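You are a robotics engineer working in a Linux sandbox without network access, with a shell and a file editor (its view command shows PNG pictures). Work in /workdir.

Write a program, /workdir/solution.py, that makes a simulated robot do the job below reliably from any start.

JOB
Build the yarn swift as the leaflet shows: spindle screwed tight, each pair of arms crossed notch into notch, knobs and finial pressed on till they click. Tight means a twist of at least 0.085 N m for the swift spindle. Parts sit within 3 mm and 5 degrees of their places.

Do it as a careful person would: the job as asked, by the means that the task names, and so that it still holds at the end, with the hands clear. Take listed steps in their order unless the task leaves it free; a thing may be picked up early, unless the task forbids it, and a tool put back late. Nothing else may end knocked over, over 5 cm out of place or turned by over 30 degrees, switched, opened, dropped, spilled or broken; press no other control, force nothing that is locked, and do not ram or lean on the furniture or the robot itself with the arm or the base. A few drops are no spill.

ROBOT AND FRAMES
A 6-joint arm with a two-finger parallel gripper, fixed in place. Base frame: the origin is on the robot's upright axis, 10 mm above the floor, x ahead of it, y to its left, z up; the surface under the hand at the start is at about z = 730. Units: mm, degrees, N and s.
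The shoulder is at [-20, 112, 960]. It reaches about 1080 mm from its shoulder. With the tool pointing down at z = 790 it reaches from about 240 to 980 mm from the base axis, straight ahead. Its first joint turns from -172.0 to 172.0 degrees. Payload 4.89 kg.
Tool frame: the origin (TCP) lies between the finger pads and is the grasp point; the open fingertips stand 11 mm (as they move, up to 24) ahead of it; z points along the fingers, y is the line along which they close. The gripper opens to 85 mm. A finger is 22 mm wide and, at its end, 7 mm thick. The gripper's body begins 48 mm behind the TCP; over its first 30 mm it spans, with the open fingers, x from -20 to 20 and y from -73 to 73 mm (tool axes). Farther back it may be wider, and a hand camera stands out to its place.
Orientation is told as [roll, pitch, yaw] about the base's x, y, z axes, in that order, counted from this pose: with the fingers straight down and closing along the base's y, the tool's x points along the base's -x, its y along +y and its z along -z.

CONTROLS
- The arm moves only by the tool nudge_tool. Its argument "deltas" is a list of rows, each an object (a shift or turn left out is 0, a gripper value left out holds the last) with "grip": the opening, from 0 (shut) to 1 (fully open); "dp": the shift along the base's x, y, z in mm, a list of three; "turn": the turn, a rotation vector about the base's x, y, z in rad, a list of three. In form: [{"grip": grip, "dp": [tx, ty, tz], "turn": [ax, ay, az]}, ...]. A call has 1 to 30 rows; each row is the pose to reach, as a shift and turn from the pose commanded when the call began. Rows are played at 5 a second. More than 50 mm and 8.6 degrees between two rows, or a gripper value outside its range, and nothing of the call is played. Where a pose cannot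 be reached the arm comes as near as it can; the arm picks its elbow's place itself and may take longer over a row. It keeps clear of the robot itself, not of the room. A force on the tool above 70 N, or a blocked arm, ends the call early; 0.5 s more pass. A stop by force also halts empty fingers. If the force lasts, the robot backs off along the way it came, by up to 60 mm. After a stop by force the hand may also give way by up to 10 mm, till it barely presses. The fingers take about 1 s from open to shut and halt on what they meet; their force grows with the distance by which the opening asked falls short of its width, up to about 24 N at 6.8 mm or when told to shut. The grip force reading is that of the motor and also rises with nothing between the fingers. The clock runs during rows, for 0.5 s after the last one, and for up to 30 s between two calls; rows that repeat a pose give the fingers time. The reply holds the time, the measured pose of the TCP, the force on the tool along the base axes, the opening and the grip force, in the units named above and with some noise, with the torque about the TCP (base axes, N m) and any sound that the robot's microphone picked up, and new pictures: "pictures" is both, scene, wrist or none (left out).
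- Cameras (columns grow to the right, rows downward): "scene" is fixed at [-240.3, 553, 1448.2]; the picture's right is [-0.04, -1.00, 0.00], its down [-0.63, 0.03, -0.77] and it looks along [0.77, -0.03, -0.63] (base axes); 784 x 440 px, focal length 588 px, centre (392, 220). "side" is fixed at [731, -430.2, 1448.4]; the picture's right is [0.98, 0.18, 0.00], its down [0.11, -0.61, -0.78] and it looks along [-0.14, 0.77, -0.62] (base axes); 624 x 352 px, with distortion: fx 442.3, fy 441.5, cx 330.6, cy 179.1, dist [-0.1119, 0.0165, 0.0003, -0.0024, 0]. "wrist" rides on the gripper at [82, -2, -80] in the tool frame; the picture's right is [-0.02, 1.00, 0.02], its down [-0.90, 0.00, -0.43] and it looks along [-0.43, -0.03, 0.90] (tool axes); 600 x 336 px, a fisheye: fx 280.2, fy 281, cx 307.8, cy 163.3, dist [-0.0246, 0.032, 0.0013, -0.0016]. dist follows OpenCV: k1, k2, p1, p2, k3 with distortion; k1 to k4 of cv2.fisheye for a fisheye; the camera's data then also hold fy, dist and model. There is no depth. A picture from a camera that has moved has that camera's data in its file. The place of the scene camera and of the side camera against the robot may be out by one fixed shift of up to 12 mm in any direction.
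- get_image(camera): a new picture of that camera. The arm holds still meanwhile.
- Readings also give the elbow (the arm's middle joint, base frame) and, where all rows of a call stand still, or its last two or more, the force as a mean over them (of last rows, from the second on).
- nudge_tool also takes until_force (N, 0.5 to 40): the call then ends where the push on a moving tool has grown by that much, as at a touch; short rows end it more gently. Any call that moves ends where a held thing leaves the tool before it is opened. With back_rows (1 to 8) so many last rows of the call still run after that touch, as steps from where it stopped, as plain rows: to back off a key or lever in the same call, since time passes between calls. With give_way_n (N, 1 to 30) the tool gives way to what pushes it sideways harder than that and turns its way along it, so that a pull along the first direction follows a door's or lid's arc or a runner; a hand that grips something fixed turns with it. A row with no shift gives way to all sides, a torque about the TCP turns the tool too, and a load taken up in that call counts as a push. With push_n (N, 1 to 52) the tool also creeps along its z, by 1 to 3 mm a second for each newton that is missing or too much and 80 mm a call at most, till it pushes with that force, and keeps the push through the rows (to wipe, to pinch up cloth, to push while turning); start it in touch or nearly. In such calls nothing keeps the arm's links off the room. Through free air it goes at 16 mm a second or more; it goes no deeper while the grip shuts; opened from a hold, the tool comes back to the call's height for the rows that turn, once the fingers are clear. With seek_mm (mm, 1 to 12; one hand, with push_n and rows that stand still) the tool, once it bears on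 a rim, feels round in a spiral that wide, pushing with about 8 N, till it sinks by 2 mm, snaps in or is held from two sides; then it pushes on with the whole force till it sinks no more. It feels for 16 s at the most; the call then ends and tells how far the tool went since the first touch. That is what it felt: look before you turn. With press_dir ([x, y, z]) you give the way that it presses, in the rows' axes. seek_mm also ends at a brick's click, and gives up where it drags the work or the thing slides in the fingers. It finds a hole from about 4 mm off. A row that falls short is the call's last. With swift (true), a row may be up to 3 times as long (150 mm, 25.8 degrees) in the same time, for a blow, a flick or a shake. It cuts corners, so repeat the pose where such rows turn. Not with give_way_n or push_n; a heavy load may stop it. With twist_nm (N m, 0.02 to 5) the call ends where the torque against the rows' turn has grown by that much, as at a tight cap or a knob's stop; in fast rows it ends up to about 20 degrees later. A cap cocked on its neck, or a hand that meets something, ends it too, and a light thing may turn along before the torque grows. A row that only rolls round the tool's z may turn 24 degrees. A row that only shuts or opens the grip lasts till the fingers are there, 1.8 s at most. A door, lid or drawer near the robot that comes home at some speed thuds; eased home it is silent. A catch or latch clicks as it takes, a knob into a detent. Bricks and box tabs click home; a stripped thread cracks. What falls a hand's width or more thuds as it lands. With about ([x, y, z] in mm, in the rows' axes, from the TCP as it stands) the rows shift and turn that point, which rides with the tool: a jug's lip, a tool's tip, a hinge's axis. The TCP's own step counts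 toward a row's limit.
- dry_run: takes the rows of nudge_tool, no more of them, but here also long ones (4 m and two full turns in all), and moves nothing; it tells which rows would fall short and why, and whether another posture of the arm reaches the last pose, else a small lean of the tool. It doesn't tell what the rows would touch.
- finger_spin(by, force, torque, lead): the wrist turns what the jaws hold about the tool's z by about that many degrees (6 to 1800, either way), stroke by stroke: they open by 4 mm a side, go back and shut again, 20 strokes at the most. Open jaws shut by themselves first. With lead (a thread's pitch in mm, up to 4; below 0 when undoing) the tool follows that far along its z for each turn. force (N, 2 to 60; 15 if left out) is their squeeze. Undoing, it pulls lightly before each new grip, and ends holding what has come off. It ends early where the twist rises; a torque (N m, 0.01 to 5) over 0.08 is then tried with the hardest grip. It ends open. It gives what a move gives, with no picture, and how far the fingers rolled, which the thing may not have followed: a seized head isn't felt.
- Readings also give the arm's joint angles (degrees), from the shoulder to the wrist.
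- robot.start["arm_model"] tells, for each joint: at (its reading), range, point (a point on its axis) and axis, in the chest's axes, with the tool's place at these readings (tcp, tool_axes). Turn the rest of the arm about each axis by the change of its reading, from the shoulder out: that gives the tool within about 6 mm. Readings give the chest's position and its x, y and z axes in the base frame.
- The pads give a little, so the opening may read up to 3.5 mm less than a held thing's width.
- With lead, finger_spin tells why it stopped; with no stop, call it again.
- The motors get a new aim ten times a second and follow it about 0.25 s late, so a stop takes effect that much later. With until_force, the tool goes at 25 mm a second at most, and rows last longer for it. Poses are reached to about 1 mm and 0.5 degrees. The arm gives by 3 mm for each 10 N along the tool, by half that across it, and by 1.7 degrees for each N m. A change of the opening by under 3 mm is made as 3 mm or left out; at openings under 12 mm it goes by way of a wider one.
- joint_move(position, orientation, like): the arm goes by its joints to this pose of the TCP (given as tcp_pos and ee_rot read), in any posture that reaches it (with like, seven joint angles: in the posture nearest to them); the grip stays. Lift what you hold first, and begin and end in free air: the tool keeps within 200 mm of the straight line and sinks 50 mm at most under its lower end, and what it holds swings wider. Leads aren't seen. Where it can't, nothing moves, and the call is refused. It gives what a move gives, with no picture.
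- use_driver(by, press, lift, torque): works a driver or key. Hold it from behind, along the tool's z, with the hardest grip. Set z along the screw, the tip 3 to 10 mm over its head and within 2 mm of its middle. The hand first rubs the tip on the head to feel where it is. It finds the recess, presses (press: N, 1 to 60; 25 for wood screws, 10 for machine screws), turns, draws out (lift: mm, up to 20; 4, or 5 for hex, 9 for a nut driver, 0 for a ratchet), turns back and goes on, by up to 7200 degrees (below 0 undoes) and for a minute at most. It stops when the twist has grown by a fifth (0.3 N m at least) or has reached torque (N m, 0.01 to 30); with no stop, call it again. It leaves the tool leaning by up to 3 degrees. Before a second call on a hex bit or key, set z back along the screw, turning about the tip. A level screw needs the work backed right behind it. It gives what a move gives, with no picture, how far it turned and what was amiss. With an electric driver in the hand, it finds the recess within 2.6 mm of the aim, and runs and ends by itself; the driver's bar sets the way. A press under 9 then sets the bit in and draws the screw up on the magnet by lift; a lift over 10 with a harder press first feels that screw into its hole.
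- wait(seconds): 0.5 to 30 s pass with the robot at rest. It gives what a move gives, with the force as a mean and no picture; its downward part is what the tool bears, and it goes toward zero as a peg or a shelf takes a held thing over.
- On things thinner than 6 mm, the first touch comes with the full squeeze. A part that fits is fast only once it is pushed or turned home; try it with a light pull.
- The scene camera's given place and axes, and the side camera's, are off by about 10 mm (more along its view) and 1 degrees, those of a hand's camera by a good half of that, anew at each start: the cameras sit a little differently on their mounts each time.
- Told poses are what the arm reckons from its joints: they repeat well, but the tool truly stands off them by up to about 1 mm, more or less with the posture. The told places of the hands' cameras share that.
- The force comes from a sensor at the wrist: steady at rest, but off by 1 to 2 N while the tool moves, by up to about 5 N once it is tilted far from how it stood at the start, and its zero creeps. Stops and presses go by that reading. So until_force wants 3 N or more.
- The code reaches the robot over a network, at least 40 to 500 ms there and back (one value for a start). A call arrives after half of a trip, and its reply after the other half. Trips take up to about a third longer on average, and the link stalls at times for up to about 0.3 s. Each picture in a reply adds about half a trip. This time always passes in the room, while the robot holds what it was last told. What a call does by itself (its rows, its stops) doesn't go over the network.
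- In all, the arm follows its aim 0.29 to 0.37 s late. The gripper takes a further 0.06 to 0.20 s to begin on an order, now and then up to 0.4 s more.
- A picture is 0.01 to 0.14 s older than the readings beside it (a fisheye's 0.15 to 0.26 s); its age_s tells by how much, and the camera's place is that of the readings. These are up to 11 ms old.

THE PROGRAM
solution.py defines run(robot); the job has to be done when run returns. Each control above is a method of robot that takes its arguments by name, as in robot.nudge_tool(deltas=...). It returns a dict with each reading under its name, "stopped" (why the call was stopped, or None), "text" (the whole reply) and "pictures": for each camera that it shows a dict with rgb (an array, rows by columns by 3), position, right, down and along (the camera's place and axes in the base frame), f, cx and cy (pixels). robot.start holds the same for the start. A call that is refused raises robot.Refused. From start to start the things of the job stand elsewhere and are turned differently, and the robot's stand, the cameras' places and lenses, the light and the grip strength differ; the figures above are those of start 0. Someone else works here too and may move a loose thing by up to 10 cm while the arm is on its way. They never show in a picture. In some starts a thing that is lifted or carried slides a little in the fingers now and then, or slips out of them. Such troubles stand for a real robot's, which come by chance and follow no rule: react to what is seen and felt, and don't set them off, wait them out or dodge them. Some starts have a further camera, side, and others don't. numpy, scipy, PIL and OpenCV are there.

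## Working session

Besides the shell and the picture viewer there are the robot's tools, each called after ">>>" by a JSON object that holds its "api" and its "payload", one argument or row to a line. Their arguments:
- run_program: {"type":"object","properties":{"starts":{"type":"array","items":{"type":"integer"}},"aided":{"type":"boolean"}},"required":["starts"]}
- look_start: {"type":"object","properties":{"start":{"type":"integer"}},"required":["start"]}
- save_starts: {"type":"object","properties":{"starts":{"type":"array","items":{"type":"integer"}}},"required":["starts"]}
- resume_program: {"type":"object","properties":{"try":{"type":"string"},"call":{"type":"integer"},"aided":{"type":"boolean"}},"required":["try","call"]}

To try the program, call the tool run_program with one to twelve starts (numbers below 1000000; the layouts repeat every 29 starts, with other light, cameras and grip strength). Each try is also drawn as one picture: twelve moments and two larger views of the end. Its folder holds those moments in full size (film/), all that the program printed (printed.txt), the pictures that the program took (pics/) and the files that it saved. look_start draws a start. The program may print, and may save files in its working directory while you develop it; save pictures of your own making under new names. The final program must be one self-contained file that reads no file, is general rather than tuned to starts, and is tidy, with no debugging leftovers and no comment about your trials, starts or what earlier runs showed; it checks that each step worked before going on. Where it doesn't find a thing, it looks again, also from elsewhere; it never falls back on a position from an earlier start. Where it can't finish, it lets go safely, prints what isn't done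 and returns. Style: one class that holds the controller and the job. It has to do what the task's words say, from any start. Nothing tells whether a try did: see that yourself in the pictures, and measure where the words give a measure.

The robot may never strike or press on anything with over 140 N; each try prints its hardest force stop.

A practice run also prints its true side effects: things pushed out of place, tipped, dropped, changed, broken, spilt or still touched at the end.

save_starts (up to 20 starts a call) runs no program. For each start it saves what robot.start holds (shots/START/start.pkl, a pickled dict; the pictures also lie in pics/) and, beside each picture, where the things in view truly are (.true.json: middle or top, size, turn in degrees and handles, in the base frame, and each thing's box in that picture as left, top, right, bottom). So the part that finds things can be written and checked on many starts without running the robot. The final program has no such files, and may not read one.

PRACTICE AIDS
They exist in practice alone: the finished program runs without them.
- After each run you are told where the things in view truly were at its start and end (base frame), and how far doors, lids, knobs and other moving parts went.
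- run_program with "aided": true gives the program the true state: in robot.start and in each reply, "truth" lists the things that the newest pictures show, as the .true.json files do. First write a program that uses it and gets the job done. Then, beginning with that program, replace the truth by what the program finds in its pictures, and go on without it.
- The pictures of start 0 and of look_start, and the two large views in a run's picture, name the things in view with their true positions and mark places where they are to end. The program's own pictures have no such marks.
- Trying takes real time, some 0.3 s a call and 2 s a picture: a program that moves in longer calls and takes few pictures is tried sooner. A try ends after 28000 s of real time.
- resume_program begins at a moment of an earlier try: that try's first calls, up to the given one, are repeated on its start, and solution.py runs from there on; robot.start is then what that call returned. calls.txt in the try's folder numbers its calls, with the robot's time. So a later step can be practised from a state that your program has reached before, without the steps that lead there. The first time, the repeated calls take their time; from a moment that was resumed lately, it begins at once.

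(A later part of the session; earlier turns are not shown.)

```bash
cd /workdir; cat src/g_plan.py src/h_track.py
```

```text
    # Planning: poses and paths are checked against points on the things' surfaces.

    def headroom(self, tool, opening, load=None):
        """How far the hand, and what it carries, stay over the table."""
        low = tool.p[2] + (hand_corners(opening) @ tool.R[2]).min()
        if load:
            low = min(low, lowest(moved(load, compose(tool, load))))
        return low - self.table

    def clearance(self, tool, opening, cloud, load=None):
        """How far the robot, and what it carries, stay off a cloud; less for links, which feel no touch."""
        arm = posture(tool)
        if arm.slack < -0.05 or self.off_table(arm.limbs[0][0]):
            return -np.inf
        gap = hand_gap(tool, opening, cloud)
        for a, b in arm.limbs:
            bottom = min(a[2], b[2])
            offsets = cloud.compress(cloud[2] > bottom - LINKS.radius - 2 * max(gap, 0), 1) - a[:, None]
            offsets -= np.outer(b - a, np.clip((b - a) @ offsets / ((b - a) @ (b - a)), 0, 1))
            nearest = np.linalg.norm(offsets, axis=0).min(initial=bottom - self.table)
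            gap = min(gap, 0.6 * (nearest - LINKS.radius))
        return min(gap, gap_to(moved(load, compose(tool, load)), cloud)) if load else gap

    def off_table(self, point):
        """Whether a point is near the table's far edges, where walls may stand."""
        if self.top is None or apart(point, LINKS.base) < 520:
            return False
        return self.inset(point) < 90 and self.inset((point + LINKS.base) / 2) > 0

    def inset(self, point):
        return cv2.pointPolygonTest(np.float32(self.top), (float(point[0]), float(point[1])), True)

    def tightness(self, poses, opening, cloud):
        """A cost for how closely the hand passes things; infinite if it would touch them."""
        gap = np.inf
        for tool in poses:
            gap = min(gap, self.clearance(tool, opening, cloud))
            if gap < 0.7:
                return np.inf
        return max(0, 9 - gap) ** 2 / 40

    def route(self, to, opening, care=1.0):
        """Stations from here to a pose: up, over the low things and round the tall ones, and down."""
        def gap(tool):
            return min(self.clearance(tool, wide, cloud, self.held),
                       hand_gap(tool, narrow, cloud) if narrow < wide - 3 else np.inf)

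        def margin(tool):
            ways = [apart(tool.p, end.tool.p) + 60 * np.linalg.norm(tool.R - end.tool.R) for end in ends]
            return min(care * TRAVEL_MARGIN, *(end.gap + care * way / 8 for end, way in zip(ends, ways)))

        def clear(a, b):
            return all(min(gap(tool), self.headroom(tool, wide, self.held)) > margin(tool)
                       for tool in curve(a, b, 14, 6))

        def judge(vias):
            for end, via in zip(ends, vias):
                if tuple(via) not in end.free:
                    end.free[tuple(via)] = clear(end.at, via)
                if not end.free[tuple(via)]:
                    return NOTHING
            return (0, [ends[0].at, *vias, ends[1].at]) if clear(*vias) else NOTHING

        def length(*stations):
            return sum(span(a, b)[0] for a, b in zip(stations, stations[1:]))

        cloud, (narrow, wide) = cloud_of(self.things), sorted((self.opening, opening))
        ends = [Record(tool=tool, at=station(tool), free={}, gap=np.clip(gap(tool) - 1, -3, 5 * care ** 2))
                for tool in (self.aim, to)]
        if apart(self.aim.p, to.p) < 30 and clear(ends[0].at, ends[1].at):
            return [ends[0].at, ends[1].at]
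        for end in ends:
            least = max(0, CRUISE - self.headroom(end.tool, wide, self.held))
            end.vias = [end.at + [aside, -inward, least + up, aside, 0, 0]
                        for up in (0, 50, 110, 180, 260) for inward, aside in
                        ((0, 0), (50, 0), (120, 0), (220, 0), (340, 0), (60, 9), (60, -9))]
        options = [(length(ends[0].at, *vias, ends[1].at) + length(*vias) / 100, vias)
                   for vias in itertools.product(ends[0].vias, ends[1].vias)]
        stations = cheapest(options, judge)[1] or wander(ends[0].at, ends[1].at, clear)
        if stations is None and care < 1:
            raise Setback("the hand has no free path")
        return stations or self.route(to, opening, 0.4)

    def pick_plan(self, thing, grasp, rise, cloud):
        """The cost of taking a thing with a grasp, and the poses and the opening for it."""
        def judge(option):
            twin, tool, opening, way = option
            lifted = shifted(tool, rise * UP)
            hover = shifted(lifted, way * 50)
            if min(self.headroom(tool, width) for width in (opening, grasp.width)) < 1.0:
                return NOTHING
            poses = [tool] + straight(tool, lifted, 14) + straight(lifted, hover, 14)
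            cost = self.tightness(poses, opening, cloud)
            load = None if thing.kind == "rack" else moved(twin, inverse(grasp))
            gaps = [self.clearance(q, grasp.width, cloud, load) for q in poses[-4:] if cost < np.inf]
            if min(gaps, default=-1) < 0:
                return NOTHING
            cost += max(0, 8 - gaps[-1]) / 2
            return cost, Record(thing=twin, grasp=grasp, lifted=lifted, hover=hover, opening=opening)

        options = []
        for twin in twins(thing):
            tool = compose(twin, grasp)
            cost = strain(tool)
            ways = [(0, UP), (0.1, -tool.R[:, 2]), (0.5, unit(UP - 2 * unit(tool.R[:, 2] * [1, 1, 0])))]
            options += [(cost + more + further, (twin, tool, grasp.width + 2 * gap, way))
                        for more, gap in ((0, 9), (0.4, 4.5), (1.2, 2))
                        for further, way in (ways if lean(tool) > 20 else ways[:1])]
        return cheapest(options, judge)

    def place_plan(self, places, rise, cloud, grasp):
        """The cost of lowering a thing by a height on to one of its places, and that place."""
        def judge(place):
            tool = compose(place, grasp)
            if self.headroom(tool, grasp.width) < (-1.5 if self.held else 0.5):
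                return NOTHING
            poses = [tool] + straight(tool, shifted(tool, rise * UP), 16)[::-1]
            return self.tightness(poses, grasp.width + RELEASE, cloud), place

        for place in places:
            beneath = (cloud[2] < lowest(place) + 1) & (apart(cloud.T, place.p) < extent(place) + 35)
            cloud = cloud.compress(~beneath, 1)
        options = [(max(strain(shifted(compose(twin, grasp), height * UP)) for height in (0, rise)), twin)
                   for place in places for twin in twins(place)]
        return cheapest(options, judge)

    def placing_cost(self, place, rise, things):
        """The cost of the best way to set a thing on a place among other things."""
        return cheapest(grasps(place), partial(self.place_plan, [place], rise, cloud_of(things)))[0]

    def transfer_plan(self, thing, places=(), rise=0, more=()):
        """The cost and the plan of the best way to take a thing, and to set it on one of its places."""
        cloud, lift = cloud_of(self.others(thing, more)), self.lift_for(thing)

        def judge(grasp):
            if hand_gap(compose(thing, grasp), grasp.width + 16, cloud_of([thing])) < 5:
                return NOTHING
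            cost, plan = self.pick_plan(thing, grasp, lift, cloud)
            if plan and places:
                further, plan.place = self.place_plan(places, rise, cloud, grasp)
                cost += further
            return cost, plan

        return cheapest(grasps(thing), judge)

    def shove_plan(self, thing):
        """The cost and the corners of a path on which the shut fingers push a thing to where it can be taken."""
        cloud, own = cloud_of(self.others(thing)), cloud_of([thing])
        tilts = [np.eye(3)] + [turn(turn(UP, bearing(thing.p) + toward) @ X, degrees)
                               for toward in range(0, 360, 30) for degrees in (18, 32, 46)]

        def judge_tool(way, tool):
            while hand_gap(tool, 0, own) < 6:
                tool = shifted(tool, -3 * way)
            back, end = -60 * tool.R[:, 2], shifted(tool, 56 * way)
            path = [shifted(tool, back), tool, end, shifted(end, back)]
            poses = [to for a, b in zip(path, path[1:]) for to in straight(a, b, 12)]
            if hand_gap(path[0], 0, own) < 6:
                return NOTHING
            return max(map(strain, path)) + self.tightness(poses, 0, cloud), path

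        def judge(way):
            tools = [pose(middle(thing) - fingertip(0) * axes[:, 2], axes)
                     for tilt in tilts for yaw in range(0, 360, 90)
                     for axes in [tilt @ tool_axes(heading(way) + yaw)]]
            tools = [(strain(tool) + lean(tool) / 50, shifted(tool, (2.5 - self.headroom(tool, 0)) * UP))
                     for tool in tools if self.headroom(tool, 0) > -10]
            cost, path = cheapest(tools, partial(judge_tool, way))
            return (cost + min(20, self.transfer_plan(shifted(thing, 50 * way))[0]), path) if path else NOTHING

        ways = []
        for way in (turn(UP, heading(thing.R[:, 2] + thing.R[:, 0]) + yaw) @ X for yaw in range(0, 360, 45)):
            gap = min(gap_to(shifted(thing, far * way), cloud) for far in (12, 25, 37, 50))
            if self.inset(middle(thing) + 50 * way) > min(90, self.inset(middle(thing))):
                ways.append((3 * max(-gap, 0), way))
        return cheapest(ways, judge)

    def free_spots(self, thing):
        """Places on the table with room for a thing and for the hand, the handiest first."""
        cloud, foot = cloud_of(self.others(thing)), self.all_of("foot")
        rated = []
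        for aside, radius in itertools.product(range(-40, 41, 4), range(510, 780, 35)):
            spot = polar(self.facing + aside, radius, self.table)
            wrist = posture(pose(spot, tool_axes(bearing(spot)))).limbs[1]
            room = min(apart(cloud.T, spot).min(), self.inset(spot) - 60,
                       *(apart(f.p, [spot, *wrist]).min() - ARM.half * self.scale - 20 for f in foot))
            if room > 40:
                cramped = max(0, extent(thing) + 70 - room)
                rated.append((8 * cramped + apart(spot, middle(thing)) + abs(radius - 620), spot))
        return [spot for _, spot in sorted(rated, key=lambda pair: pair[0])]

    def vantage(self, thing, distance, taken):
        """A tool pose that shows a thing well, from another side than the views taken."""
        point, cloud = middle(thing), cloud_of(self.things)
        camera = compose(inverse(self.view.tool), self.view)
        opening = self.opening if self.held else FULL_OPENING

        def judge(tool):
            if min(self.clearance(tool, opening, cloud, self.held), hand_gap(tool, 0, cloud) + 5,
                   self.headroom(tool, opening, self.held) - 30) < 25:
                return NOTHING
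            hiding = self.others(thing, [self.in_hand(tool)] if self.held else [])
            return 3 * (1 - self.outline(thing, moved(self.view, compose(tool, camera)), hiding).share), tool

        options = []
        for farther, slant, yaw in itertools.product((0, 60, 130), (14, 30, 48), range(-180, 180, 30)):
            axes = tool_axes(bearing(point) + yaw, 14 - slant)
            sight = axes @ turn(Y, -14) @ UP
            tool = pose(point - (distance + farther) * sight - axes @ camera.p, axes)
            alike = sum(max(0, 1 - angle(sight, point - view.p) / 45) for view in taken)
            way = np.linalg.norm(tool.p - self.aim.p) / 1500 + np.linalg.norm(tool.R - self.aim.R) / 12
            options.append((strain(tool) + farther / 150 + abs(slant - 34) / 60 + 2 * alike + way, tool))
        return cheapest(options, judge)[1]

    def look(self, thing, count=2, distance=200):
        """Views of a thing from several sides."""
        views = []
        for _ in range(count):
            tool = self.vantage(thing, distance, views)
            if tool is None:
                raise Setback(f"the {thing.kind} can't be looked at")
            self.travel(tool, None if self.held else FULL_OPENING)
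            views.append(self.snap())
        return views

    # Keeping track of where everything is.

    def survey(self, aside=0, slant=0):
        """Views of the whole table from above."""
        views, cloud = [], cloud_of(self.things)
        way = 1 if bearing(self.tool.p) < self.facing else -1
        for radius, count, pitch in ((470, 5, 12), (630, 7, 12), (790, 7, 0)):
            for toward in self.facing + aside + way * np.linspace(-40, 40, count):
                poses = [pose(polar(toward, radius + 3 * slant, self.table + height),
                              tool_axes(toward, pitch - slant)) for height in (290, 330)]
                poses = [tool for tool in poses if self.clearance(tool, FULL_OPENING, cloud) > 25]
                if poses:
                    self.travel(poses[0], None if self.held else FULL_OPENING)
                    views.append(self.snap())
            way = -way
        return views

    def table_plan(self, views):
        return self.plan_of(views, polar(self.facing, 680, 0), 700)

    def explore(self):
        """Finds the things on the table, and calibrates the hand camera on them."""
        self.things, self.top = [], None
        views = self.survey(3 * self.setbacks)
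        plan = self.table_plan(views)
        self.top = self.find_top(plan)
        self.things = [self.find_foot(plan)]
        self.calibrate(self.things, views, (5, 4, 3, 2, 2))
        self.search(self.table_plan(views), ("rack", "arm"))
        self.calibrated = True
        self.calibrate(self.things, views, (4, 3, 2, 2))
        if len(self.things) < 3:
            raise Setback("the parts were not found")
        plan = self.table_plan(views)
        self.note(self.find_leaflet(plan, self.facing))
        self.search(plan)
        close = self.look(self.foot(), 5, 190)
        self.foot().p[2] = self.table
        firm = [thing for thing in self.things if thing.kind in ("foot", "arm", "ring", "collar", "knob")]
        self.calibrate(firm, views + close, (12, 10, 7, 5, 4, 3, 2, 2, 2))
        self.log("close foot", self.rate(self.foot(), close).score)
        if not certain(self.rate(self.foot(), close)):
            raise Setback("the foot is no longer where it was seen")
        self.things = firm
        plan = self.table_plan(views + close)
        self.note(self.find_leaflet(plan, self.facing))
        self.look_closer(self.search(plan))

    def the(self, kind):
        if self.missing(kind):
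            self.hunt(kind)
        return self.all_of(kind)[0]

    def foot(self):
        return self.the("foot")

    def look_closer(self, doubtful):
        """Looks at doubtful finds from near by; a small part may have nearly the table's colour."""
        for kind in RESTS:
            faint = []
            for guess in [thing for thing in doubtful if thing.kind == kind][:3]:
                if not (self.missing(kind) and self.vantage(guess, 200, [])):
                    continue
                views = self.look(guess, 3)
                finds = self.search(self.plan_of(views, middle(guess), 200)) + [guess]
                guess = next(t for t in finds if t.kind == kind and apart(middle(t), middle(guess)) < 30)
                if self.missing(kind) and extent(guess) < 45:
                    thing = self.scrutinise(guess, views)
                    self.log("faint", kind, middle(thing), thing.score)
                    faint += [thing] * bool(certain(thing) and self.plausible(thing, views))
            if faint and self.missing(kind):
                self.note(best_of(faint))

    def look_round(self, thing):
        """Looks for a missing thing near the place where it last was."""
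        if self.missing(thing.kind):
            plan = self.plan_of(self.look(thing, 3, 310), middle(thing), 350)
            self.look_closer(self.search(plan, thorough=True) + [thing])

    def hunt(self, kind):
        """Looks for a missing thing all over the table."""
        for aside, slant in ((0, 0), (6, 22), (-6, 12)):
            self.look_closer(self.search(self.table_plan(self.survey(aside, slant)), thorough=True))
            if not self.missing(kind):
                return
        if not self.loose(kind):
            raise Setback(f"no {kind} is to be seen")

    def update(self, views, subject):
        """Fits the loose things that new views show anew, and looks for those that have gone."""
        gone = []
        for thing in [t for t in self.things if not t.step and t.kind != "leaflet"]:
            near = [view for view in self.nearest_views(thing, views, 5, 0.5)
                    if np.linalg.norm(view.p - thing.p) < 480]
            if thing.name == subject.name:
                fitted = self.examine(thing, views)
            else:
                fitted = self.fit(thing, near, (5, 4, 3, 2))
                if not refuted(fitted) and fitted.score < self.rate(thing, near).score + 0.3:
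                    continue
            if certain(fitted):
                self.note(fitted)
            elif refuted(fitted) or thing.name == subject.name:
                self.things = self.others(thing)
                gone.append(thing)
        self.search(self.plan_of(views, middle(subject), 300))
        for thing in gone:
            self.look_round(thing)
        if self.built() and apart(self.foot().p, self.axis()) > 6:
            self.shift_swift((self.foot().p - self.axis()) * [1, 1, 0])

    def axis(self):
        """The point on the table over which the swift stands."""
        for spindle in self.built("spindle"):
            return spindle.p - spindle.step.seat * self.scale * UP
        return self.foot().p

    def shift_swift(self, step):
        for thing in self.built():
            self.note(shifted(thing, step))

    def spin_swift(self, degrees, halves=(0, 1)):
        """Turns what is known of the cage; a half is an upper and a lower arm with their staves and knobs."""
        self.cross_yaw += degrees * len(halves) / 2
        for thing in self.built():
            if thing.step.quarter % 2 in halves:
                self.note(spun(thing, turn(UP, degrees), self.axis()))

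    def review(self, subject, distance=200):
        """Looks at a thing, or at a place on the swift, and brings what is known up to date."""
        views = self.look(subject, 2, distance)
        self.update(views, subject)
        if subject.step:
            self.gauge(views)
        return views

    def gauge(self, views):
        """Measures where the swift stands, how its cross is turned and how its staves lean."""
        for spindle in self.built("spindle"):
            fitted = self.fit(spindle, views, (6, 4, 3, 2), (1, 1, 0.5, 0.01, 0.01, 1))
            if certain(fitted):
                self.shift_swift((fitted.p - spindle.p) * (1 if apart(fitted.p, spindle.p) > 2 else 0.5))
        for arm in self.built("arm"):
            self.note(moved(arm, self.nominal(arm.step, heading(arm.R[:, 0]) - 90 * arm.step.quarter)))
        arms = sorted((self.rate(arm, views) for arm in self.built("arm")), key=lambda arm: -arm.shown)
        for arm in arms[:1]:
            self.spin_swift(self.turn_of(arm, views, 45))
        for arm in [arm for arm in arms if arm.step.quarter != arms[0].step.quarter][:1]:
            self.spin_swift(self.turn_of(self.part_of(arm.step), views, 5), [arm.step.quarter])
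        for thing in self.built("arm") + self.built("stave") + self.built("knob"):
            near = [view for view in views if np.linalg.norm(view.p - middle(thing)) < 330]
            fitted = self.fit(thing, near, (5, 4, 3, 2), SEATED)
            if certain(fitted):
                self.note(fitted)

    def turn_of(self, arm, views, most):
        """How far an arm has turned round the axis since it was last seen."""
        fits = []
        for yaw in sorted(np.arange(-most, most + 1, 2.5), key=abs):
            fits.append(self.fit(spun(arm, turn(UP, yaw), self.axis()), views, (6, 4, 3, 2), SEATED))
            if fits[-1].score > 0.55:
                break
        best = best_of(fits)
        return wrap(heading(best.R[:, 0]) - heading(arm.R[:, 0])) * certain(best)
```

```bash
cd /workdir; cat src/i_job.py
```

```text
    # Where the parts belong.

    def nominal(self, step, cross_yaw):
        """A step's part at its place on an ideal swift."""
        axes = turn(UP, cross_yaw + 90 * step.quarter)
        out = ARM.reach * (step.kind in ("stave", "knob"))
        place = Record(kind=step.kind, name=next(self.names), step=step, scale=self.scale, R=axes,
                       p=self.axis() + self.scale * (step.seat * UP + out * axes[:, 0]))
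        notch_down = step.kind == "arm" and step.quarter
        return spun(place, turn(axes[:, 0], 180), middle(place)) if notch_down else place

    def seat(self, step):
        """A step's part at its place on the swift as it stands."""
        place = self.nominal(step, self.cross_yaw)
        if step.kind == "stave":
            marks = [hole for arm in self.built("arm") for hole in holes(arm)]
        else:
            marks = [tip_of(stave) for stave in self.built("stave")]

        def nearest(point):
            return min(marks, key=lambda mark: apart(mark, point))

        if step.kind in ("stave", "knob"):
            return shifted(place, (nearest(place.p) - place.p) * [1, 1, 0])
        if step.kind == "arm" and marks:
            a, b = map(nearest, holes(place))
            place = spun(place, turn(UP, heading(a - b) - heading(place.R[:, 0])), place.p)
            return shifted(place, np.clip((a + b) / 2 - place.p, -0.5, 0.5) * [1, 1, 0])
        return place

    def clearing(self, step):
        """The height over its seat at which a step's part is clear of the swift."""
        return (step.entry - step.seat) * self.scale + 20

    def choose_cross_yaw(self):
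        """Turns the cross so that the hand gets at its ends, and at the parts that lie near it."""
        foot = self.foot()
        queue = sorted(self.others(foot), key=lambda thing: apart(middle(thing), foot.p))
        around = cloud_of([thing for thing in queue if thing.kind != "spindle"])

        def judge(yaw):
            seats = [self.nominal(step, yaw) for step in STEPS]
            cost = 0
            for count, seat in enumerate(seats):
                if seat.kind == "arm":
                    cost += max(0, 30 - gap_to(seat, around)) ** 2 / 40
                if seat.kind in ("stave", "knob"):
                    standing = self.all_of("leaflet") + self.all_of("stave") + seats[:count]
                    cost += min(12, self.placing_cost(seat, self.clearing(seat.step), standing))
                earlier = sum(other.kind == seat.kind for other in seats[:count])
                for thing in [t for t in queue if t.kind == seat.kind][earlier:earlier + 1]:
                    if count > 2 and apart(middle(thing), foot.p) < 260:
                        cost += min(12, self.transfer_plan(thing, more=seats[:count])[0])
            return cost, yaw

        return cheapest([(0, bearing(foot.p) + yaw) for yaw in range(-45, 45, 9)], judge)[1]

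    # Handling parts.

    def lift_for(self, thing):
        """How far a thing has to go straight up to come free."""
        for step in STEPS:
            if step.kind == thing.kind and self.built("spindle") and apart(middle(thing), self.axis()) < 10:
                return max(10, self.table + step.entry * self.scale - lowest(thing))
        return 25 if thing.kind == "stave" else 10

    def cost_later(self, thing):
        """The cost of taking a thing once the whole cage stands."""
        return self.transfer_plan(thing, more=[self.nominal(step, self.cross_yaw) for step in STEPS
                                               if not self.part_of(step)])[0]

    def measure(self, thing):
        """A loose thing as a fresh look shows it, as a list; empty if it is gone or lies another way."""
        self.review(thing, 210)
        return [seen for seen in self.loose(thing.kind) if seen.name == thing.name and seen.R[2] @ thing.R[2] > 0.7]

    def choose(self, place):
        """A loose part for a place, freshly measured; first one that will be harder to take later."""
        def cost(thing):
            wrong_way = (thing.kind == "arm") * (1 - thing.R[2] @ place.R[2])
            return (30 * wrong_way + min(30, 2 * self.transfer_plan(thing)[0]) - min(10, self.cost_later(thing))
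                    + apart(middle(thing), place.p) / 150)

        for _ in range(4):
            if self.missing(place.kind) and min(map(cost, self.loose(place.kind)), default=50) >= 20:
                self.hunt(place.kind)
            for thing in self.measure(min(self.loose(place.kind), key=cost)):
                return thing
        raise Setback(f"the {place.kind} is not where it was seen")

    def make_room(self):
        """Moves those small parts to free spots which the cage would shut in."""
        for thing in self.loose("knob") + self.loose("collar") + self.loose("finial"):
            later = self.cost_later(thing)
            if later > 3.5 and self.transfer_plan(thing)[0] < min(later - 2, 6 + len(self.built()) / 2):
                for seen in self.measure(thing):
                    self.stage(seen)

    def fetch(self, place, rise):
        """Takes a part in a grasp that fits its place; sets it down anew where that helps."""
        for _ in range(5):
            thing = self.choose(place)
            direct = self.transfer_plan(thing, [place], rise)
            if thing.kind == "spindle" and not upright(thing):
                direct = NOTHING
            staged = self.staging_plan(thing) if direct[0] > 5 else NOTHING
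            if direct[0] < staged[0] + 2.5:
                return self.pick(direct[1])
            self.stage(thing)
        raise Setback(f"no grasp suits the {place.kind}")

    def with_room(self, planner):
        """A planner's plan; if it has none, the cage is first turned to where it has one."""
        def judge(degrees):
            self.spin_swift(degrees)
            cost = planner()[0]
            self.spin_swift(-degrees)
            return cost, degrees

        plan = planner()[1]
        if plan or not self.built("stave"):
            return plan
        turns = [(abs(degrees) / 90, degrees) for degrees in range(-40, 41, 10) if degrees]
        self.turn_cage(cheapest(turns, judge)[1] or 0)
        return planner()[1]

    def stage(self, thing):
        """Moves a thing to a handier spot."""
        cross_yaw = self.cross_yaw
        plan = self.with_room(partial(self.staging_plan, thing))
        if plan:
            self.pick(plan)
            self.set_down([plan.place])
        else:
            self.shove(thing)
        self.turn_cage(cross_yaw - self.cross_yaw)

    def staging_plan(self, thing):
        """A plan to move a thing to a free spot, upright if that can be done."""
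        for places in self.stagings(thing):
            found = self.transfer_plan(thing, places, 30)
            if found[1]:
                return found
        return NOTHING

    def stagings(self, thing):
        """Lists of free places for a thing, the more useful way of resting first.

        An arm that lies on its side is let go aslant, so that it drops on the face that it needs.
        """
        if thing.kind == "arm":
            roll = 90 * round(heading(thing.R[2, :0:-1]) / 90)
            notches_up = sum(arm.R[2, 2] > 0.7 for arm in self.all_of("arm"))
            if roll % 180:
                roll *= 0.5 if notches_up < 2 else 1.5
            ways = [((X, roll), range(0, 360 if roll % 180 else 180, 30))]
        else:
            ways = [((X, 0), [0])] * (thing.kind != "stave")
            ways += [(rest, (70, -85)) for rest in RESTS[thing.kind] if rest[0] is Y]
        spots = self.free_spots(thing)[:9:4]
        for rest, yaws in ways:
            yield [moved(thing, self.resting(thing.kind, rest, bearing(spot) + yaw, spot))
                   for spot in spots for yaw in yaws]

    def shove(self, thing):
        """Pushes a thing that the fingers can't get round toward free room."""
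        path = self.with_room(partial(self.shove_plan, thing))
        if path is None:
            raise Setback(f"the hand can't get at the {thing.kind}")
        above, start, end, _ = path
        self.travel(above, 0.0)
        self.play(straight(above, start, 5) + straight(start, end, 5), touch=8)
        self.note(shifted(thing, (self.tool.p - start.p) * [0.85, 0.85, 0]))
        self.glide(shifted(self.aim, above.p - start.p))

    def close_on(self, plan):
        """Shuts the fingers on a thing, and returns it as it was last seen."""
        self.travel(plan.hover, plan.opening)
        thing = self.fit(plan.thing, [self.snap()], (6, 4, 3, 2), (1, 1, 0.2, 0.1, 0.1, 1))
        if refuted(thing):
            raise Setback(f"the {thing.kind} is no longer where it was seen")
        thing = thing if certain(thing) else plan.thing
        tool = compose(thing, plan.grasp)
        lifted = shifted(tool, (plan.lifted.p - tool.p) * UP)
        touched = self.play(straight(self.aim, lifted, 5) + straight(lifted, tool, 3) + [tool], touch=6)
        if touched and self.tool.p[2] > tool.p[2] + 2.5:
            raise Setback(f"the fingers met something over the {thing.kind}")
        if touched:
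            self.rise(1.5)
        self.grip(0)
        if abs(self.opening - plan.grasp.width) > 3:
            raise Setback(f"the fingers closed to {self.opening} mm on the {thing.kind}")
        return thing

    def pick(self, plan):
        thing = self.close_on(plan)
        self.held = centred(moved(thing, compose(inverse(self.tool), thing)))
        self.held.width = plan.grasp.width
        self.things = self.others(thing)
        lifted = shifted(self.aim, (plan.lifted.p - self.aim.p) * UP)
        self.play(straight(self.aim, lifted, 5) + straight(lifted, plan.hover, 15))
        self.check_hold()

    def carry(self, places, rise):
        """Brings the held thing over one of its places, and returns that place.

        If there is room, the thing stays higher than the rise by as much as it may have slid.
        """
        def judge(height):
            grasp = moved(self.held, inverse(self.held))
            cost, place = self.place_plan(places, height, cloud_of(self.things), grasp)
            return cost, Record(place=place, height=height)

        for _ in range(3):
            plan = cheapest([(0, rise + SLIDE), (1, rise)], judge)[1]
            if plan is None:
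                raise Setback(f"the {self.held.kind} can't be set down as it is held")
            self.travel(self.tool_for(shifted(plan.place, plan.height * UP)))
            if not self.has_slid():
                break
        return plan.place

    def has_slid(self):
        """Looks at the held thing, and corrects its pose if it has moved in the fingers."""
        def support(fitted):
            change = np.linalg.norm(middle(fitted) - middle(thing)) + angle(fitted.R[:, 2], thing.R[:, 2])
            return fitted.score * min(fitted.shown, stayed.shown) - 0.25 * change

        views, thing = [self.snap()], self.in_hand()
        across, pads = self.tool.R[:, 1], self.tool.p + 16 * self.tool.R[:, 2]
        frame = np.c_[unit(cross(across, UP)), across, cross(unit(cross(across, UP)), across)]
        stayed = self.fit(thing, views, (2, 2), (0.2, 0.2, 0.2, 0.2, 0.2, 0.2), frame)
        pivot, most, farthest = (middle(thing), 56, 15) if extent(thing) < 45 else (pads, 24, 39)
        starts = [shifted(spun(thing, turn(across, degrees), pivot), -down * UP)
                  for degrees in range(-most, most + 1, 4) for down in range(0, farthest + 1, 3)]
        best = max((self.fit(start, views, (6, 4, 3, 2), (0.7, 0.3, 2, 0.3, 2, 0.3), frame) for start in starts),
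                   key=support)
        self.log("inhand", thing.kind, stayed.score, stayed.shown, best.score, best.shown, (middle(best) - middle(thing)) @ frame, np.degrees(twist_of(best.R @ thing.R.T) @ across))
        slid = best.score > max(stayed.score + 0.15, 0.58)
        self.held.astray = stayed.shown > 12 and stayed.score < 0.2 and not slid
        if slid:
            self.held = centred(moved(self.held, compose(inverse(self.tool), best)))
        return slid

    def descend(self, place, beyond=1.0):
        """Lowers the held thing toward a place till it touches, and returns its height over that place."""
        step = 3 if self.in_hand().p[2] > place.p[2] + 30 else 1.5
        touch = 4 if self.held.kind in ("arm", "stave", "knob") else 7
        self.glide(self.tool_for(shifted(place, -beyond * UP)), step, touch)
        self.check_hold()
        self.log("descend", self.in_hand().p - place.p, self.force)
        return self.in_hand().p[2] - place.p[2]

    def rub(self):
        """Slides the held thing to and fro under a light push, so that it finds its way in."""
        self.play([shifted(self.aim, [2.2 * np.sin(1.1 * row), 2.2 * np.sin(0.8 * row), -1.5])
                   for row in range(29)] + [self.aim])
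        self.log("rubbed", self.tool.p - self.aim.p, self.force)

    def lower(self, place, within=3.0):
        """Lowers the held thing on to a place, feeling about where it catches. True if it got there."""
        height = self.in_hand().p[2] - place.p[2] - 11
        for count, radius in enumerate((0, 1.2, 1.2, 2.5, 2.5, 3.5)):
            tried = shifted(place, turn(UP, 150 * count) @ X * radius)
            self.glide(self.tool_for(shifted(tried, (height + 3) * UP)), 5)
            before, height = np.inf, self.descend(tried)
            while within <= height < before - 2:
                self.rub()
                before, height = height, self.descend(tried)
            if height < within:
                return True
        return False

    def let_go(self, place, rise):
        """Opens the fingers and lifts them off a thing that is now at a place."""
        thing, height = moved(place, self.in_hand()), self.in_hand().p[2] - place.p[2]
        self.grip(self.held.width + RELEASE)
        self.held = None
        self.note(thing if height > 3 and place.step else place)
        self.rise(max(rise - height, 10), 15)

    def set_down(self, places):
        place = self.carry(places, 30 + 10 * (self.held.kind == "stave"))
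        self.descend(place, 10)
        self.let_go(place, 30)

    def put_aside(self):
        """Sets the held thing down on a free spot of the table; at worst just as it hangs in the hand."""
        grasp = moved(self.held, inverse(self.held))
        for places in self.stagings(self.in_hand()):
            if self.place_plan(places, 40, cloud_of(self.things), grasp)[1]:
                return self.set_down(places)
        hanging = [self.in_hand(pose(spot, tool_axes(bearing(spot)))) for spot in self.free_spots(self.in_hand())]
        self.set_down([shifted(thing, (1 - self.headroom(self.tool_for(thing), grasp.width, self.held)) * UP)
                       for thing in hanging[:9]])

    def find_stud(self, seat):
        """Sets the spindle over the stud, where it sinks lower than it does with its rim on the stud."""
        top = shifted(seat, (seat.step.entry - seat.step.seat) * self.scale * UP)
        beside = shifted(top, 8 * self.tool.R[:, 1])
        self.glide(self.tool_for(shifted(beside, 14 * UP)), 5)
        level = self.descend(beside, 8)
        self.rise(16, 5)
        if not self.lower(shifted(top, (level - 5) * UP), 3.9):
            raise Setback("the spindle did not go on to the stud")

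    def screw(self, spindle, bottom):
        """Turns the spindle between the fingers tight; back first, if it jams with the tool still high."""
        for count in range(9):
            stopped = self.read(self.robot.finger_spin(by=1800, force=20, torque=THREAD.torque, lead=THREAD.lead))
            tight, height = "rose to the torque" in str(stopped), self.tool.p[2] - bottom
            self.log("spin", height, stopped)
            if tight and height > THREAD.length - 3 and count < 3:
                self.read(self.robot.finger_spin(by=-200, force=24, lead=-THREAD.lead))
            elif tight or height < -8 or "nothing" in str(stopped):
                break
        self.aim = self.tool
        self.grip(45)
        self.rise(60)
        if tight:
            self.fast.add(spindle.name)

    def tighten(self, spindle):
        plan = self.transfer_plan(spindle)[1]
        if plan:
            self.close_on(plan)
            self.screw(spindle, self.tool.p[2])
        if spindle.name not in self.fast:
            raise Setback("the spindle did not come tight")

    def hover_over(self, thing, tool, opening):
        """Goes over a part of the swift, and returns a tool pose on it, corrected by a look from there."""
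        if tool is None:
            raise Setback(f"the hand can't get at the {thing.kind}")
        self.travel(shifted(tool, 35 * UP), opening)
        self.gauge([self.snap()])
        seen = self.part_of(thing.step)
        if apart(seen.p, thing.p) > 20 or all(refuted(self.rate(arm, [self.view])) for arm in self.built("arm")):
            raise Setback("the swift is no longer where it was seen")
        tool = shifted(tool, (seen.p - thing.p) * [1, 1, 0])
        self.glide(shifted(tool, (tip_of(seen)[2] + fingertip(opening) + 8 - tool.p[2]) * UP), 5)
        return tool

    def press(self, thing):
        """Presses on a part with the shut fingertips, in small steps, till it clicks."""
        tool = self.hover_over(thing, fingertips_at(tip_of(thing))[1], 0.0)
        rest, self.sounds = self.force[2], []
        self.glide(shifted(tool, -PRESS.sink * UP), 1.5, touch=4)
        while not self.sounds and self.force[2] < rest + PRESS.force and self.tool.p[2] > tool.p[2] - PRESS.sink:
            self.rise(-1.6)
            self.log("press", tool.p[2] - self.tool.p[2], self.force[2] - rest, self.sounds)
        firm = self.force[2] >= rest + PRESS.force
        self.play(straight(self.aim, tool, 2) + straight(tool, shifted(tool, 25 * UP), 8))
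        if "pop" in self.sounds:
            self.fast -= {knob.name for knob in self.built("knob") if apart(knob.p, thing.p) > 200}
        if self.sounds != ["snap"] and not (firm and self.setbacks):
            raise Setback(f"the {thing.kind} did not click home")
        self.fast.add(thing.name)

    def part_of(self, step):
        return next((thing for thing in self.things if thing.step is step), None)

    def sighting(self, step):
        """Looks at a step's place, and returns the best fit of its part there or a little higher."""
        views = self.review(self.seat(step), 190)
        seat = self.seat(step)
        thing = self.part_of(step) or seat
        starts = [thing] + [shifted(moved(thing, seat), height * UP) for height in (0, 4.5, 9, 14, 18)]
        return best_of(self.fit(start, views, (5, 4, 3, 2), (1.5, 1.5, 3, 2, 2, 2)) for start in starts)

    def confirm(self, step):
        """Checks by eye that a step's part sits at its place; if not, it counts as loose again."""
        seen, seat = self.sighting(step), self.seat(step)
        off, tilt = np.linalg.norm(middle(seen) - middle(seat)), wrap(angle(seen.R[:, 2], seat.R[:, 2]), 180)
        self.log("confirm", seen.score, seen.shown, middle(seen) - middle(seat), tilt)
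        if not refuted(seen) and off < 3 + 1.5 * (step.kind in ("knob", "finial")) and abs(tilt) < 5:
            return
        self.things = self.others(seen)
        if certain(seen):
            seen.step = None
            self.note(seen)
        raise Setback(f"the {step.kind} is not at its place")

    def build(self, step):
        """Does one step of the leaflet. A part that has slipped out may have dropped on to its place."""
        if step.kind == "spindle" and not self.part_of(step):
            self.review(self.foot(), 170)
        if (self.setbacks or step.kind in ("stave", "knob")) and not self.part_of(step):
            seen = self.sighting(step)
            self.log("sighting", seen.score, seen.shown)
            if self.missing(step.kind) and certain(seen) and seen.score > 0.62:
                self.note(seen)
        if not self.part_of(step):
            if not self.held and self.setbacks < 4 and len(self.built("arm")) < 4:
                self.make_room()
            if not self.held:
                self.fetch(self.seat(step), self.clearing(step))
            self.mount_part(step)
        self.confirm(step)
        part = self.part_of(step)
        if step.kind == "spindle" and part.name not in self.fast:
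            self.tighten(part)
        if step.kind == "finial":
            self.press(part)

    def mount_part(self, step):
        rise = self.clearing(step)
        seat = self.carry([self.seat(step)], rise)
        if refuted(self.fit(self.foot(), [self.view], (3, 2), SEATED)):
            raise Setback("the foot is no longer where it was seen")
        if self.held.astray and step.kind != "collar" and self.setbacks < 3:
            self.put_aside()
            raise Setback(f"the {step.kind} has shifted in the fingers")
        if step.kind == "spindle":
            self.find_stud(seat)
            bottom, self.held = self.tool_for(seat).p[2], None
            self.note(seat)
            return self.screw(seat, bottom)
        if not self.lower(seat) and self.in_hand().p[2] - seat.p[2] > rise - 27:
            raise Setback(f"the {step.kind} did not go on")
        self.let_go(seat, rise)
```

```bash
cd /workdir; cat src/j_prop.py src/k_run.py; cat debug.py
```

```text
    # Pressing the knobs on. The cage rocks on its spindle under a push, so that the upper arm pries
    # knobs off; each end is therefore turned over a prop of rack, collar and finial first.

    def stacked(self, kind):
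        """The part of a kind that stands on the rack, as a list."""
        return [thing for thing in self.loose(kind) for spot in self.racked(kind)
                if upright(thing) and np.linalg.norm(middle(thing) - middle(spot)) < 8]

    def slide_plan(self, rack, goals):
        """The cost and the plan of the best way to slide the rack to one of the (cost, pose) goals."""
        riders = {thing.name for thing in self.stacked("collar") + self.stacked("finial")}
        cloud = cloud_of([thing for thing in self.others(rack) if thing.name not in riders])

        def judge_goal(grasp, goal):
            path = straight(rack, goal, 12)
            gaps = [gap_to(moved(rack, at), cloud) for at in [rack] + path]
            if min(gaps) < min(6, gaps[0] - 1, max(gaps[-1] - 1, 0)):
                return NOTHING
            poses = [compose(at, grasp) for at in path + straight(goal, shifted(goal, 60 * UP), 20)]
            return max(map(strain, poses)) + 3 * self.tightness(poses, 70, cloud), goal

        def judge(grasp):
            cost, plan = self.pick_plan(rack, grasp, 10, cloud_of(self.others(rack)))
            if plan:
                on_rack = compose(inverse(rack), compose(plan.thing, grasp))
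                further, plan.place = cheapest(goals, partial(judge_goal, on_rack))
                cost += further
            return cost, plan

        return cheapest(grasps(rack), judge)

    def slide_rack(self, goals):
        """Slides the rack over the table, with what is stacked on it."""
        rack = self.the("rack")
        load = [rack] + self.stacked("collar") + self.stacked("finial")
        plan = self.with_room(partial(self.slide_plan, rack, goals))
        if plan is None:
            raise Setback("the rack has no free way")
        self.roomy_yaw = self.cross_yaw
        self.close_on(plan)
        start, grasp = self.tool, compose(inverse(rack), shifted(self.aim, 1.5 * UP))
        way = [rack, *straight(rack, plan.place, 5), plan.place, plan.place]
        try:
            blocked = self.play([compose(at, grasp) for at in way], touch=10)
        finally:
            rotation = turn(UP, heading(self.tool.R[:, 1]) - heading(start.R[:, 1]))
            for thing in load:
                self.note(shifted(spun(thing, rotation, start.p), (self.tool.p - start.p) * [1, 1, 0]))
        self.grip(self.opening + RELEASE + 2)
        self.rise(35)
        if blocked:
            raise Setback("something stood in the rack's way")

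    def straddle(self, handle, opening, degrees):
        """A pose with a finger to either side of a knob or a stave's tip, from which the hand can go round."""
        def judge(tool):
            way = [spun(tool, turn(UP, by), self.axis()) for by in np.linspace(0, degrees, 7)]
            return max(strain(shifted(at, 35 * UP)) for at in way), tool

        point = tip_of(handle) + (fingertip(opening) - (15 if handle.kind == "knob" else 9.5) * self.scale) * UP
        return cheapest([(0, pose(point, tool_axes(self.heading_of(handle) + yaw))) for yaw in (0, 180)], judge)[1]

    def push_round(self, handle, goal):
        """Pushes a knob, or a stave's tip, round the axis to a heading; it stays loose between the fingers.

        The cage twists under the push and springs back, so the hand goes further by the lash seen so far.
        """
        def lag():
            return wrap(goal - self.heading_of(self.part_of(handle.step)))

        opening = (HOLDS["knob"][0] if handle.kind == "knob" else 9) * self.scale + 2 * PLAY
        tool = self.hover_over(handle, self.straddle(handle, opening, lag()), opening)
        if self.glide(tool, 3, touch=6):
            raise Setback(f"the fingers met something over the {handle.kind}")
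        axis, degrees = self.axis(), lag()
        turns = np.linspace(0, degrees + np.copysign(self.lash, degrees), 6 + int(abs(degrees) / 5))
        turns = [*turns, turns[-1], *np.linspace(turns[-1], degrees, 3)]
        blocked = self.play([spun(tool, turn(UP, by), axis) for by in turns], touch=5)
        self.spin_swift(wrap(heading(self.tool.p - axis) - heading(tool.p - axis)))
        self.rise(35)
        self.gauge([self.snap()])
        self.log("pushed", degrees, "lash", self.lash, "left", lag(), "skew", self.skew(), self.force)
        if blocked:
            raise Setback("something stood in the cage's way")
        self.lash = np.clip(self.lash + np.sign(degrees) * lag(), 2, 7.5)

    def heading_of(self, part):
        return heading(part.p - self.axis())

    def handle_for(self, degrees):
        """The end of the cage that stays nearest to the robot in a turn."""
        def distance(part):
            return apart(spun(part, turn(UP, degrees / 2), self.axis()).p, LINKS.base) - part.p[2] / 10

        return min(self.built("stave") + self.built("knob"), key=distance)

    def turn_cage(self, degrees):
        if abs(degrees) >= 2:
            handle = self.handle_for(degrees)
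            self.push_round(handle, self.heading_of(handle) + degrees)

    def skew(self):
        """How far the second arms of the crosses are turned beyond the right angle."""
        return np.mean([wrap(heading(b.R[:, 0]) - heading(a.R[:, 0]), 90)
                        for a, b in itertools.product(self.built("arm"), repeat=2) if a.step.quarter < b.step.quarter])

    def square_crosses(self):
        """Takes out the play by which one half of the cage has run ahead of the other in its turns."""
        self.review(self.built("spindle")[0], 260)
        for _ in range(5):
            self.log("skew", self.skew())
            if abs(self.skew()) < 1:
                return
            handle = self.handle_for(0)
            self.push_round(handle, self.heading_of(handle) + self.skew() * (-1) ** handle.step.quarter)

    def stack_prop(self):
        """Stands the collar on an end of the rack, and the finial on the collar."""
        self.return_rack()
        self.choose(self.the("rack"))
        if not self.stacked("collar"):
            spots = sorted(self.racked("collar"), key=lambda spot: apart(spot.p, self.axis()))
            self.transfer(spots[self.setbacks // 3 % 2])
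        collar = self.choose(self.the("collar"))
        if not self.stacked("collar"):
            raise Setback("the collar does not lie on the rack")
        spot = self.racked("finial")[0]
        self.transfer(shifted(spot, (collar.p - spot.p) * [1, 1, 0]))

    def transfer(self, place):
        self.fetch(place, 30)
        self.set_down([place])

    def set_prop(self):
        """Brings the prop under the path of the lower arms' ends, and returns its heading from the axis."""
        for _ in range(4):
            tip = self.choose(self.the("finial")).p if self.stacked("finial") else None
            if not self.stacked("finial"):
                self.stack_prop()
                continue
            rack, axis, goals = self.the("rack"), self.axis(), []
            self.log("prop", apart(tip, axis) / self.scale, (tip[2] - self.table) / self.scale)
            if abs(apart(tip, axis) - PROP_REACH * self.scale) < 4:
                return heading(tip - axis)
            for toward in range(0, 360, 12):
                target = axis + turn(UP, toward) @ X * PROP_REACH * self.scale
                reach = fingertips_at(target + 240 * self.scale * UP)[0]
                for slant in range(-72, 73, 12):
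                    degrees = wrap(toward + slant - heading(rack.p - tip))
                    goal = shifted(spun(rack, turn(UP, degrees), tip), (target - tip) * [1, 1, 0])
                    if self.inset(goal.p) > RACK.half:
                        goals.append((reach + apart(goal.p, rack.p) / 200 + abs(degrees) / 120, goal))
            self.rack_home = self.rack_home or rack
            self.slide_rack(goals)
        raise Setback("the prop does not stand under the arms")

    def press_knobs(self):
        def lag(knob):
            return wrap(toward - heading(knob.p - self.axis()))

        if self.held:
            self.put_aside()
        if self.setbacks:
            self.review(self.built("spindle")[0], 260)
        toward = self.set_prop()
        for _ in range(14):
            slack = [knob for knob in self.built("knob") if knob.name not in self.fast]
            if not slack:
                return self.turn_cage(wrap(self.roomy_yaw - self.cross_yaw, 90))
            knob = min(slack, key=lambda thing: abs(lag(thing)))
            if abs(lag(knob)) > 3:
                self.turn_cage(np.clip(lag(knob), -100, 100))
            else:
                self.press(knob)
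        raise Setback("the cage does not turn to the prop")

    def return_rack(self):
        for _ in range(4):
            rack = self.rack_home and self.choose(self.rack_home)
            if not rack:
                return
            home = max(twins(self.rack_home), key=lambda twin: twin.R[:, 0] @ rack.R[:, 0])
            if apart(rack.p, home.p) < 8 and angle(rack.R[:, 0], home.R[:, 0]) < 5:
                self.rack_home = None
                return
            self.slide_rack([(0, home)])
        raise Setback("the rack is not back at its place")

    def clear_prop(self):
        """Slides the rack back to where it stood, and takes the finial off the collar."""
        if self.held:
            self.put_aside()
        self.return_rack()
        if self.stacked("finial"):
            self.stage(self.choose(self.the("finial")))

    # The job as a whole.

    def recover(self):
        """Lifts the hand clear after a setback; after a second one it also frees the fingers."""
        lost = self.held if self.held and self.opening < self.held.width / 2 else None
        if lost or not self.held:
            self.held = None
            self.grip(self.opening + 8)
        self.glide(shifted(self.aim, 30 * UP), 5, touch=15)
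        if lost:
            self.look_round(self.resting(lost.kind, RESTS[lost.kind][0], 0, self.tool.p))
        elif self.held and self.setbacks > 1:
            self.put_aside()

    def withdraw(self):
        self.travel(pose(polar(self.facing, 450, self.table + 420), tool_axes(self.facing)))

    def persist(self, action):
        """Does something, again after each setback. True if it was done."""
        for self.setbacks in range(8):
            try:
                if self.setbacks:
                    self.recover()
                action()
                return True
            except (Setback, self.robot.Refused) as setback:
                print(f"Setback: {setback}.")
        return False

    def run(self):
        left = [(step.label, partial(self.build, step)) for step in STEPS]
        left[-2:-2] = [("knobs pressed on", self.press_knobs), ("prop cleared away", self.clear_prop),
                       ("crosses set square", self.square_crosses)]
        if self.persist(self.explore):
            self.cross_yaw = self.roomy_yaw = self.choose_cross_yaw()
            while left and self.persist(left[0][1]):
                left.pop(0)
        if left:
            self.persist(self.clear_prop)
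        self.persist(self.withdraw)
        undone = [part.step.label for part in self.built("spindle") if part.name not in self.fast]
        undone += [label for label, _ in left]
        print("Not done: " + ", ".join(undone) if undone else "The swift is built.")


def run(robot):
    YarnSwift(robot).run()


# ---- development only ----
import pickle, time, traceback, sys
np.set_printoptions(suppress=True, precision=2, linewidth=200)
def _log(self, *a):
    _print('[%d]' % self.calls, *[np.round(v, 2) if isinstance(v, (float, np.ndarray, np.floating)) else v for v in a], file=_OUT, flush=True)
_OUT = open('log.txt', 'w'); _print = print
def print(*a): _print(*a); _log(YarnSwift, 'PRINT', *a)
YarnSwift.log = _log; YarnSwift.calls = 0; YarnSwift.now = 0
class _Spy:
    def __init__(s, r):
        s.r = r; s.start = dict(r.start); s.Refused = r.Refused; s.truth = r.start.get('truth')
        if RESUME: s.start['pictures'] = dict(scene=dict(position=[0, 0, 1400], along=[.7, 0, -.7]))
    def __getattr__(s, n):
        def f(**k):
            if YarnSwift.calls > LIMIT: raise KeyError('call limit')
            o = getattr(s.r, n)(**k); YarnSwift.calls += 1; YarnSwift.now = o.get('time', YarnSwift.now)
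            if o.get('heard') or (o['stopped'] and 'as was asked' not in o['stopped']): _log(YarnSwift, '!!', n, o.get('heard'), o['stopped'] or '')
            if o.get('truth'): s.truth = o['truth']
            return o
        return f
def _wrap(name, before=None, after=None):
    f = getattr(YarnSwift, name)
    def g(self, *a, **k):
        if before: before(self, *a)
        r = f(self, *a, **k)
        if after: after(self, r, *a)
        return r
    setattr(YarnSwift, name, g)
_LOG = []; _STATES = {}; LIMIT = 1100
def _state(self): return pickle.dumps({k: v for k, v in vars(self).items() if k not in ('robot', 'view', 'names') and not callable(v)})
def _snapped(self, v):
    c = dict(v.lens); c.pop('rgb')
    _LOG.append(dict(c=c, call=self.calls, truth=self.robot.truth, state=_state(self)))
def _begin(self, step):
    _STATES[self.calls] = _state(self); self.log('=== STEP', STEPS.index(step), step.label, 'cpu', round(time.process_time()))
def _desc(t): return '%s(%d,%d,%.1f)%.2f' % (t.kind[:3], *middle(t), getattr(t, 'score', 0))
def _mark(name):
    def f(self):
        _STATES[self.calls] = _state(self); self.log('=== STEP', name, 'cpu', round(time.process_time()))
    _wrap(name, before=f)
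_mark('press_knobs'); _mark('clear_prop'); _mark('square_crosses')
_wrap('snap', after=_snapped); _wrap('build', before=_begin)
_wrap('explore', after=lambda s, r: s.log('scale %.4f' % s.scale, s.table, s.mount.p, np.degrees(twist_of(s.mount.R)), 'missing', [k for k in RESTS if s.missing(k)], 'foot', s.foot().p, round(apart(s.foot().p, LINKS.base)), ' '.join('%s%.2f' % (t.kind[:2], t.score) for t in s.things)))
_wrap('close_on', before=lambda s, p: s.log('pick', _desc(p.thing), 'lean', round(lean(p.hover)), 'grasp', p.grasp.p, 'gap', (p.opening - p.grasp.width) / 2))
_wrap('hunt', before=lambda s, k: s.log('HUNT', k))
_wrap('look_closer', before=lambda s, d: any(map(s.missing, RESTS)) and s.log('closer', [k for k in RESTS if s.missing(k)], [_desc(t) for t in d if s.missing(t.kind)][:4]))
def _upd0(s, *a): s._names = {t.name: t for t in s.things}
def _upd1(s, r, *a):
    now = {t.name: t for t in s.things}; old = vars(s).pop('_names', now)
    gone = [_desc(t) for n, t in old.items() if n not in now]; new = [_desc(t) for n, t in now.items() if n not in old or np.linalg.norm(middle(t) - middle(old[n])) > 2.5]
    if gone or new: s.log('UPDATE gone', gone, 'new', new)
_wrap('update', _upd0, _upd1)
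def _slid(s, r):
    t = s.in_hand(); c = [q for q in s.robot.truth or [] if t.kind in q['name'].split()[-1] and np.linalg.norm(q['centre'] - middle(t)) < 60]
    if c: s.log('  TRUE', r, c[0]['centre'] - middle(t), c[0]['tilt'], round(angle(t.R[:, 2], UP)))
    elif r: s.log('  SLID')
_wrap('has_slid', after=_slid)
def _gauged(s, r, *a):
    c = [q for q in s.robot.truth or [] if 'spindle' in q['name']]
    if c and s.built(): s.log('  axis err', s.axis()[:2] - c[0]['centre'][:2], s.axis()[2] - s.table)
_wrap('gauge', after=_gauged)
DROPS = {}; ONLY_EXPLORE = 0
_travel = YarnSwift.travel; _picks = {}; _rng = np.random.default_rng()
def _picked(s, r, p):
    k = p.thing.kind; _picks[k] = _picks.get(k, 0) + 1; _picks['drop'] = _picks[k] in DROPS.get(k, ())
_wrap('pick', after=_picked)
def _clumsy(self, to, opening=None):
    if self.held and _picks.pop('drop', 0):
        st = self.route(to, self.opening); poses = [q for a, b in zip(st, st[1:]) for q in curve(a, b, 30, 7)]
        self.play(poses[:_rng.integers(3, 9)]); self.grip(self.opening + 12)
        try: self.grip(0)
        except Setback: pass
        raise Setback('PRACTICE DROP of the %s at %s' % (self.held.kind, self.tool.p))
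    return _travel(self, to, opening)
YarnSwift.travel = _clumsy
def run(robot):
    y = YarnSwift(_Spy(robot))
    try:
        if RESUME:
            vars(y).update(pickle.loads(RESUME)); y.names = itertools.count(10 ** 6); YarnSwift.calls = RESUME_CALL
            for t in y.things: t.step = t.step and STEPS[STEPS.index(t.step)]
            if not isinstance(y.fast, set): y.fast = {t.name for t in y.built('spindle')}
            y.sounds = []; y.roomy_yaw = y.roomy_yaw or y.cross_yaw
            y.snap(); y.explore = lambda: None; y.choose_cross_yaw = lambda: y.cross_yaw
            done = [t.step for t in y.things]; b = y.build; y.build = lambda s: s in done or b(s)
            if len(y.fast) >= 5: y.press_knobs = lambda: None
        if ONLY_EXPLORE:
            y.persist(y.explore); y.cross_yaw = y.roomy_yaw = y.choose_cross_yaw(); _STATES[y.calls] = _state(y); y.snap()
        else: y.run()
    except Exception:
        print(traceback.format_exc()[-900:])
    pickle.dump((_LOG, _STATES), open('log.pkl', 'wb'))
```

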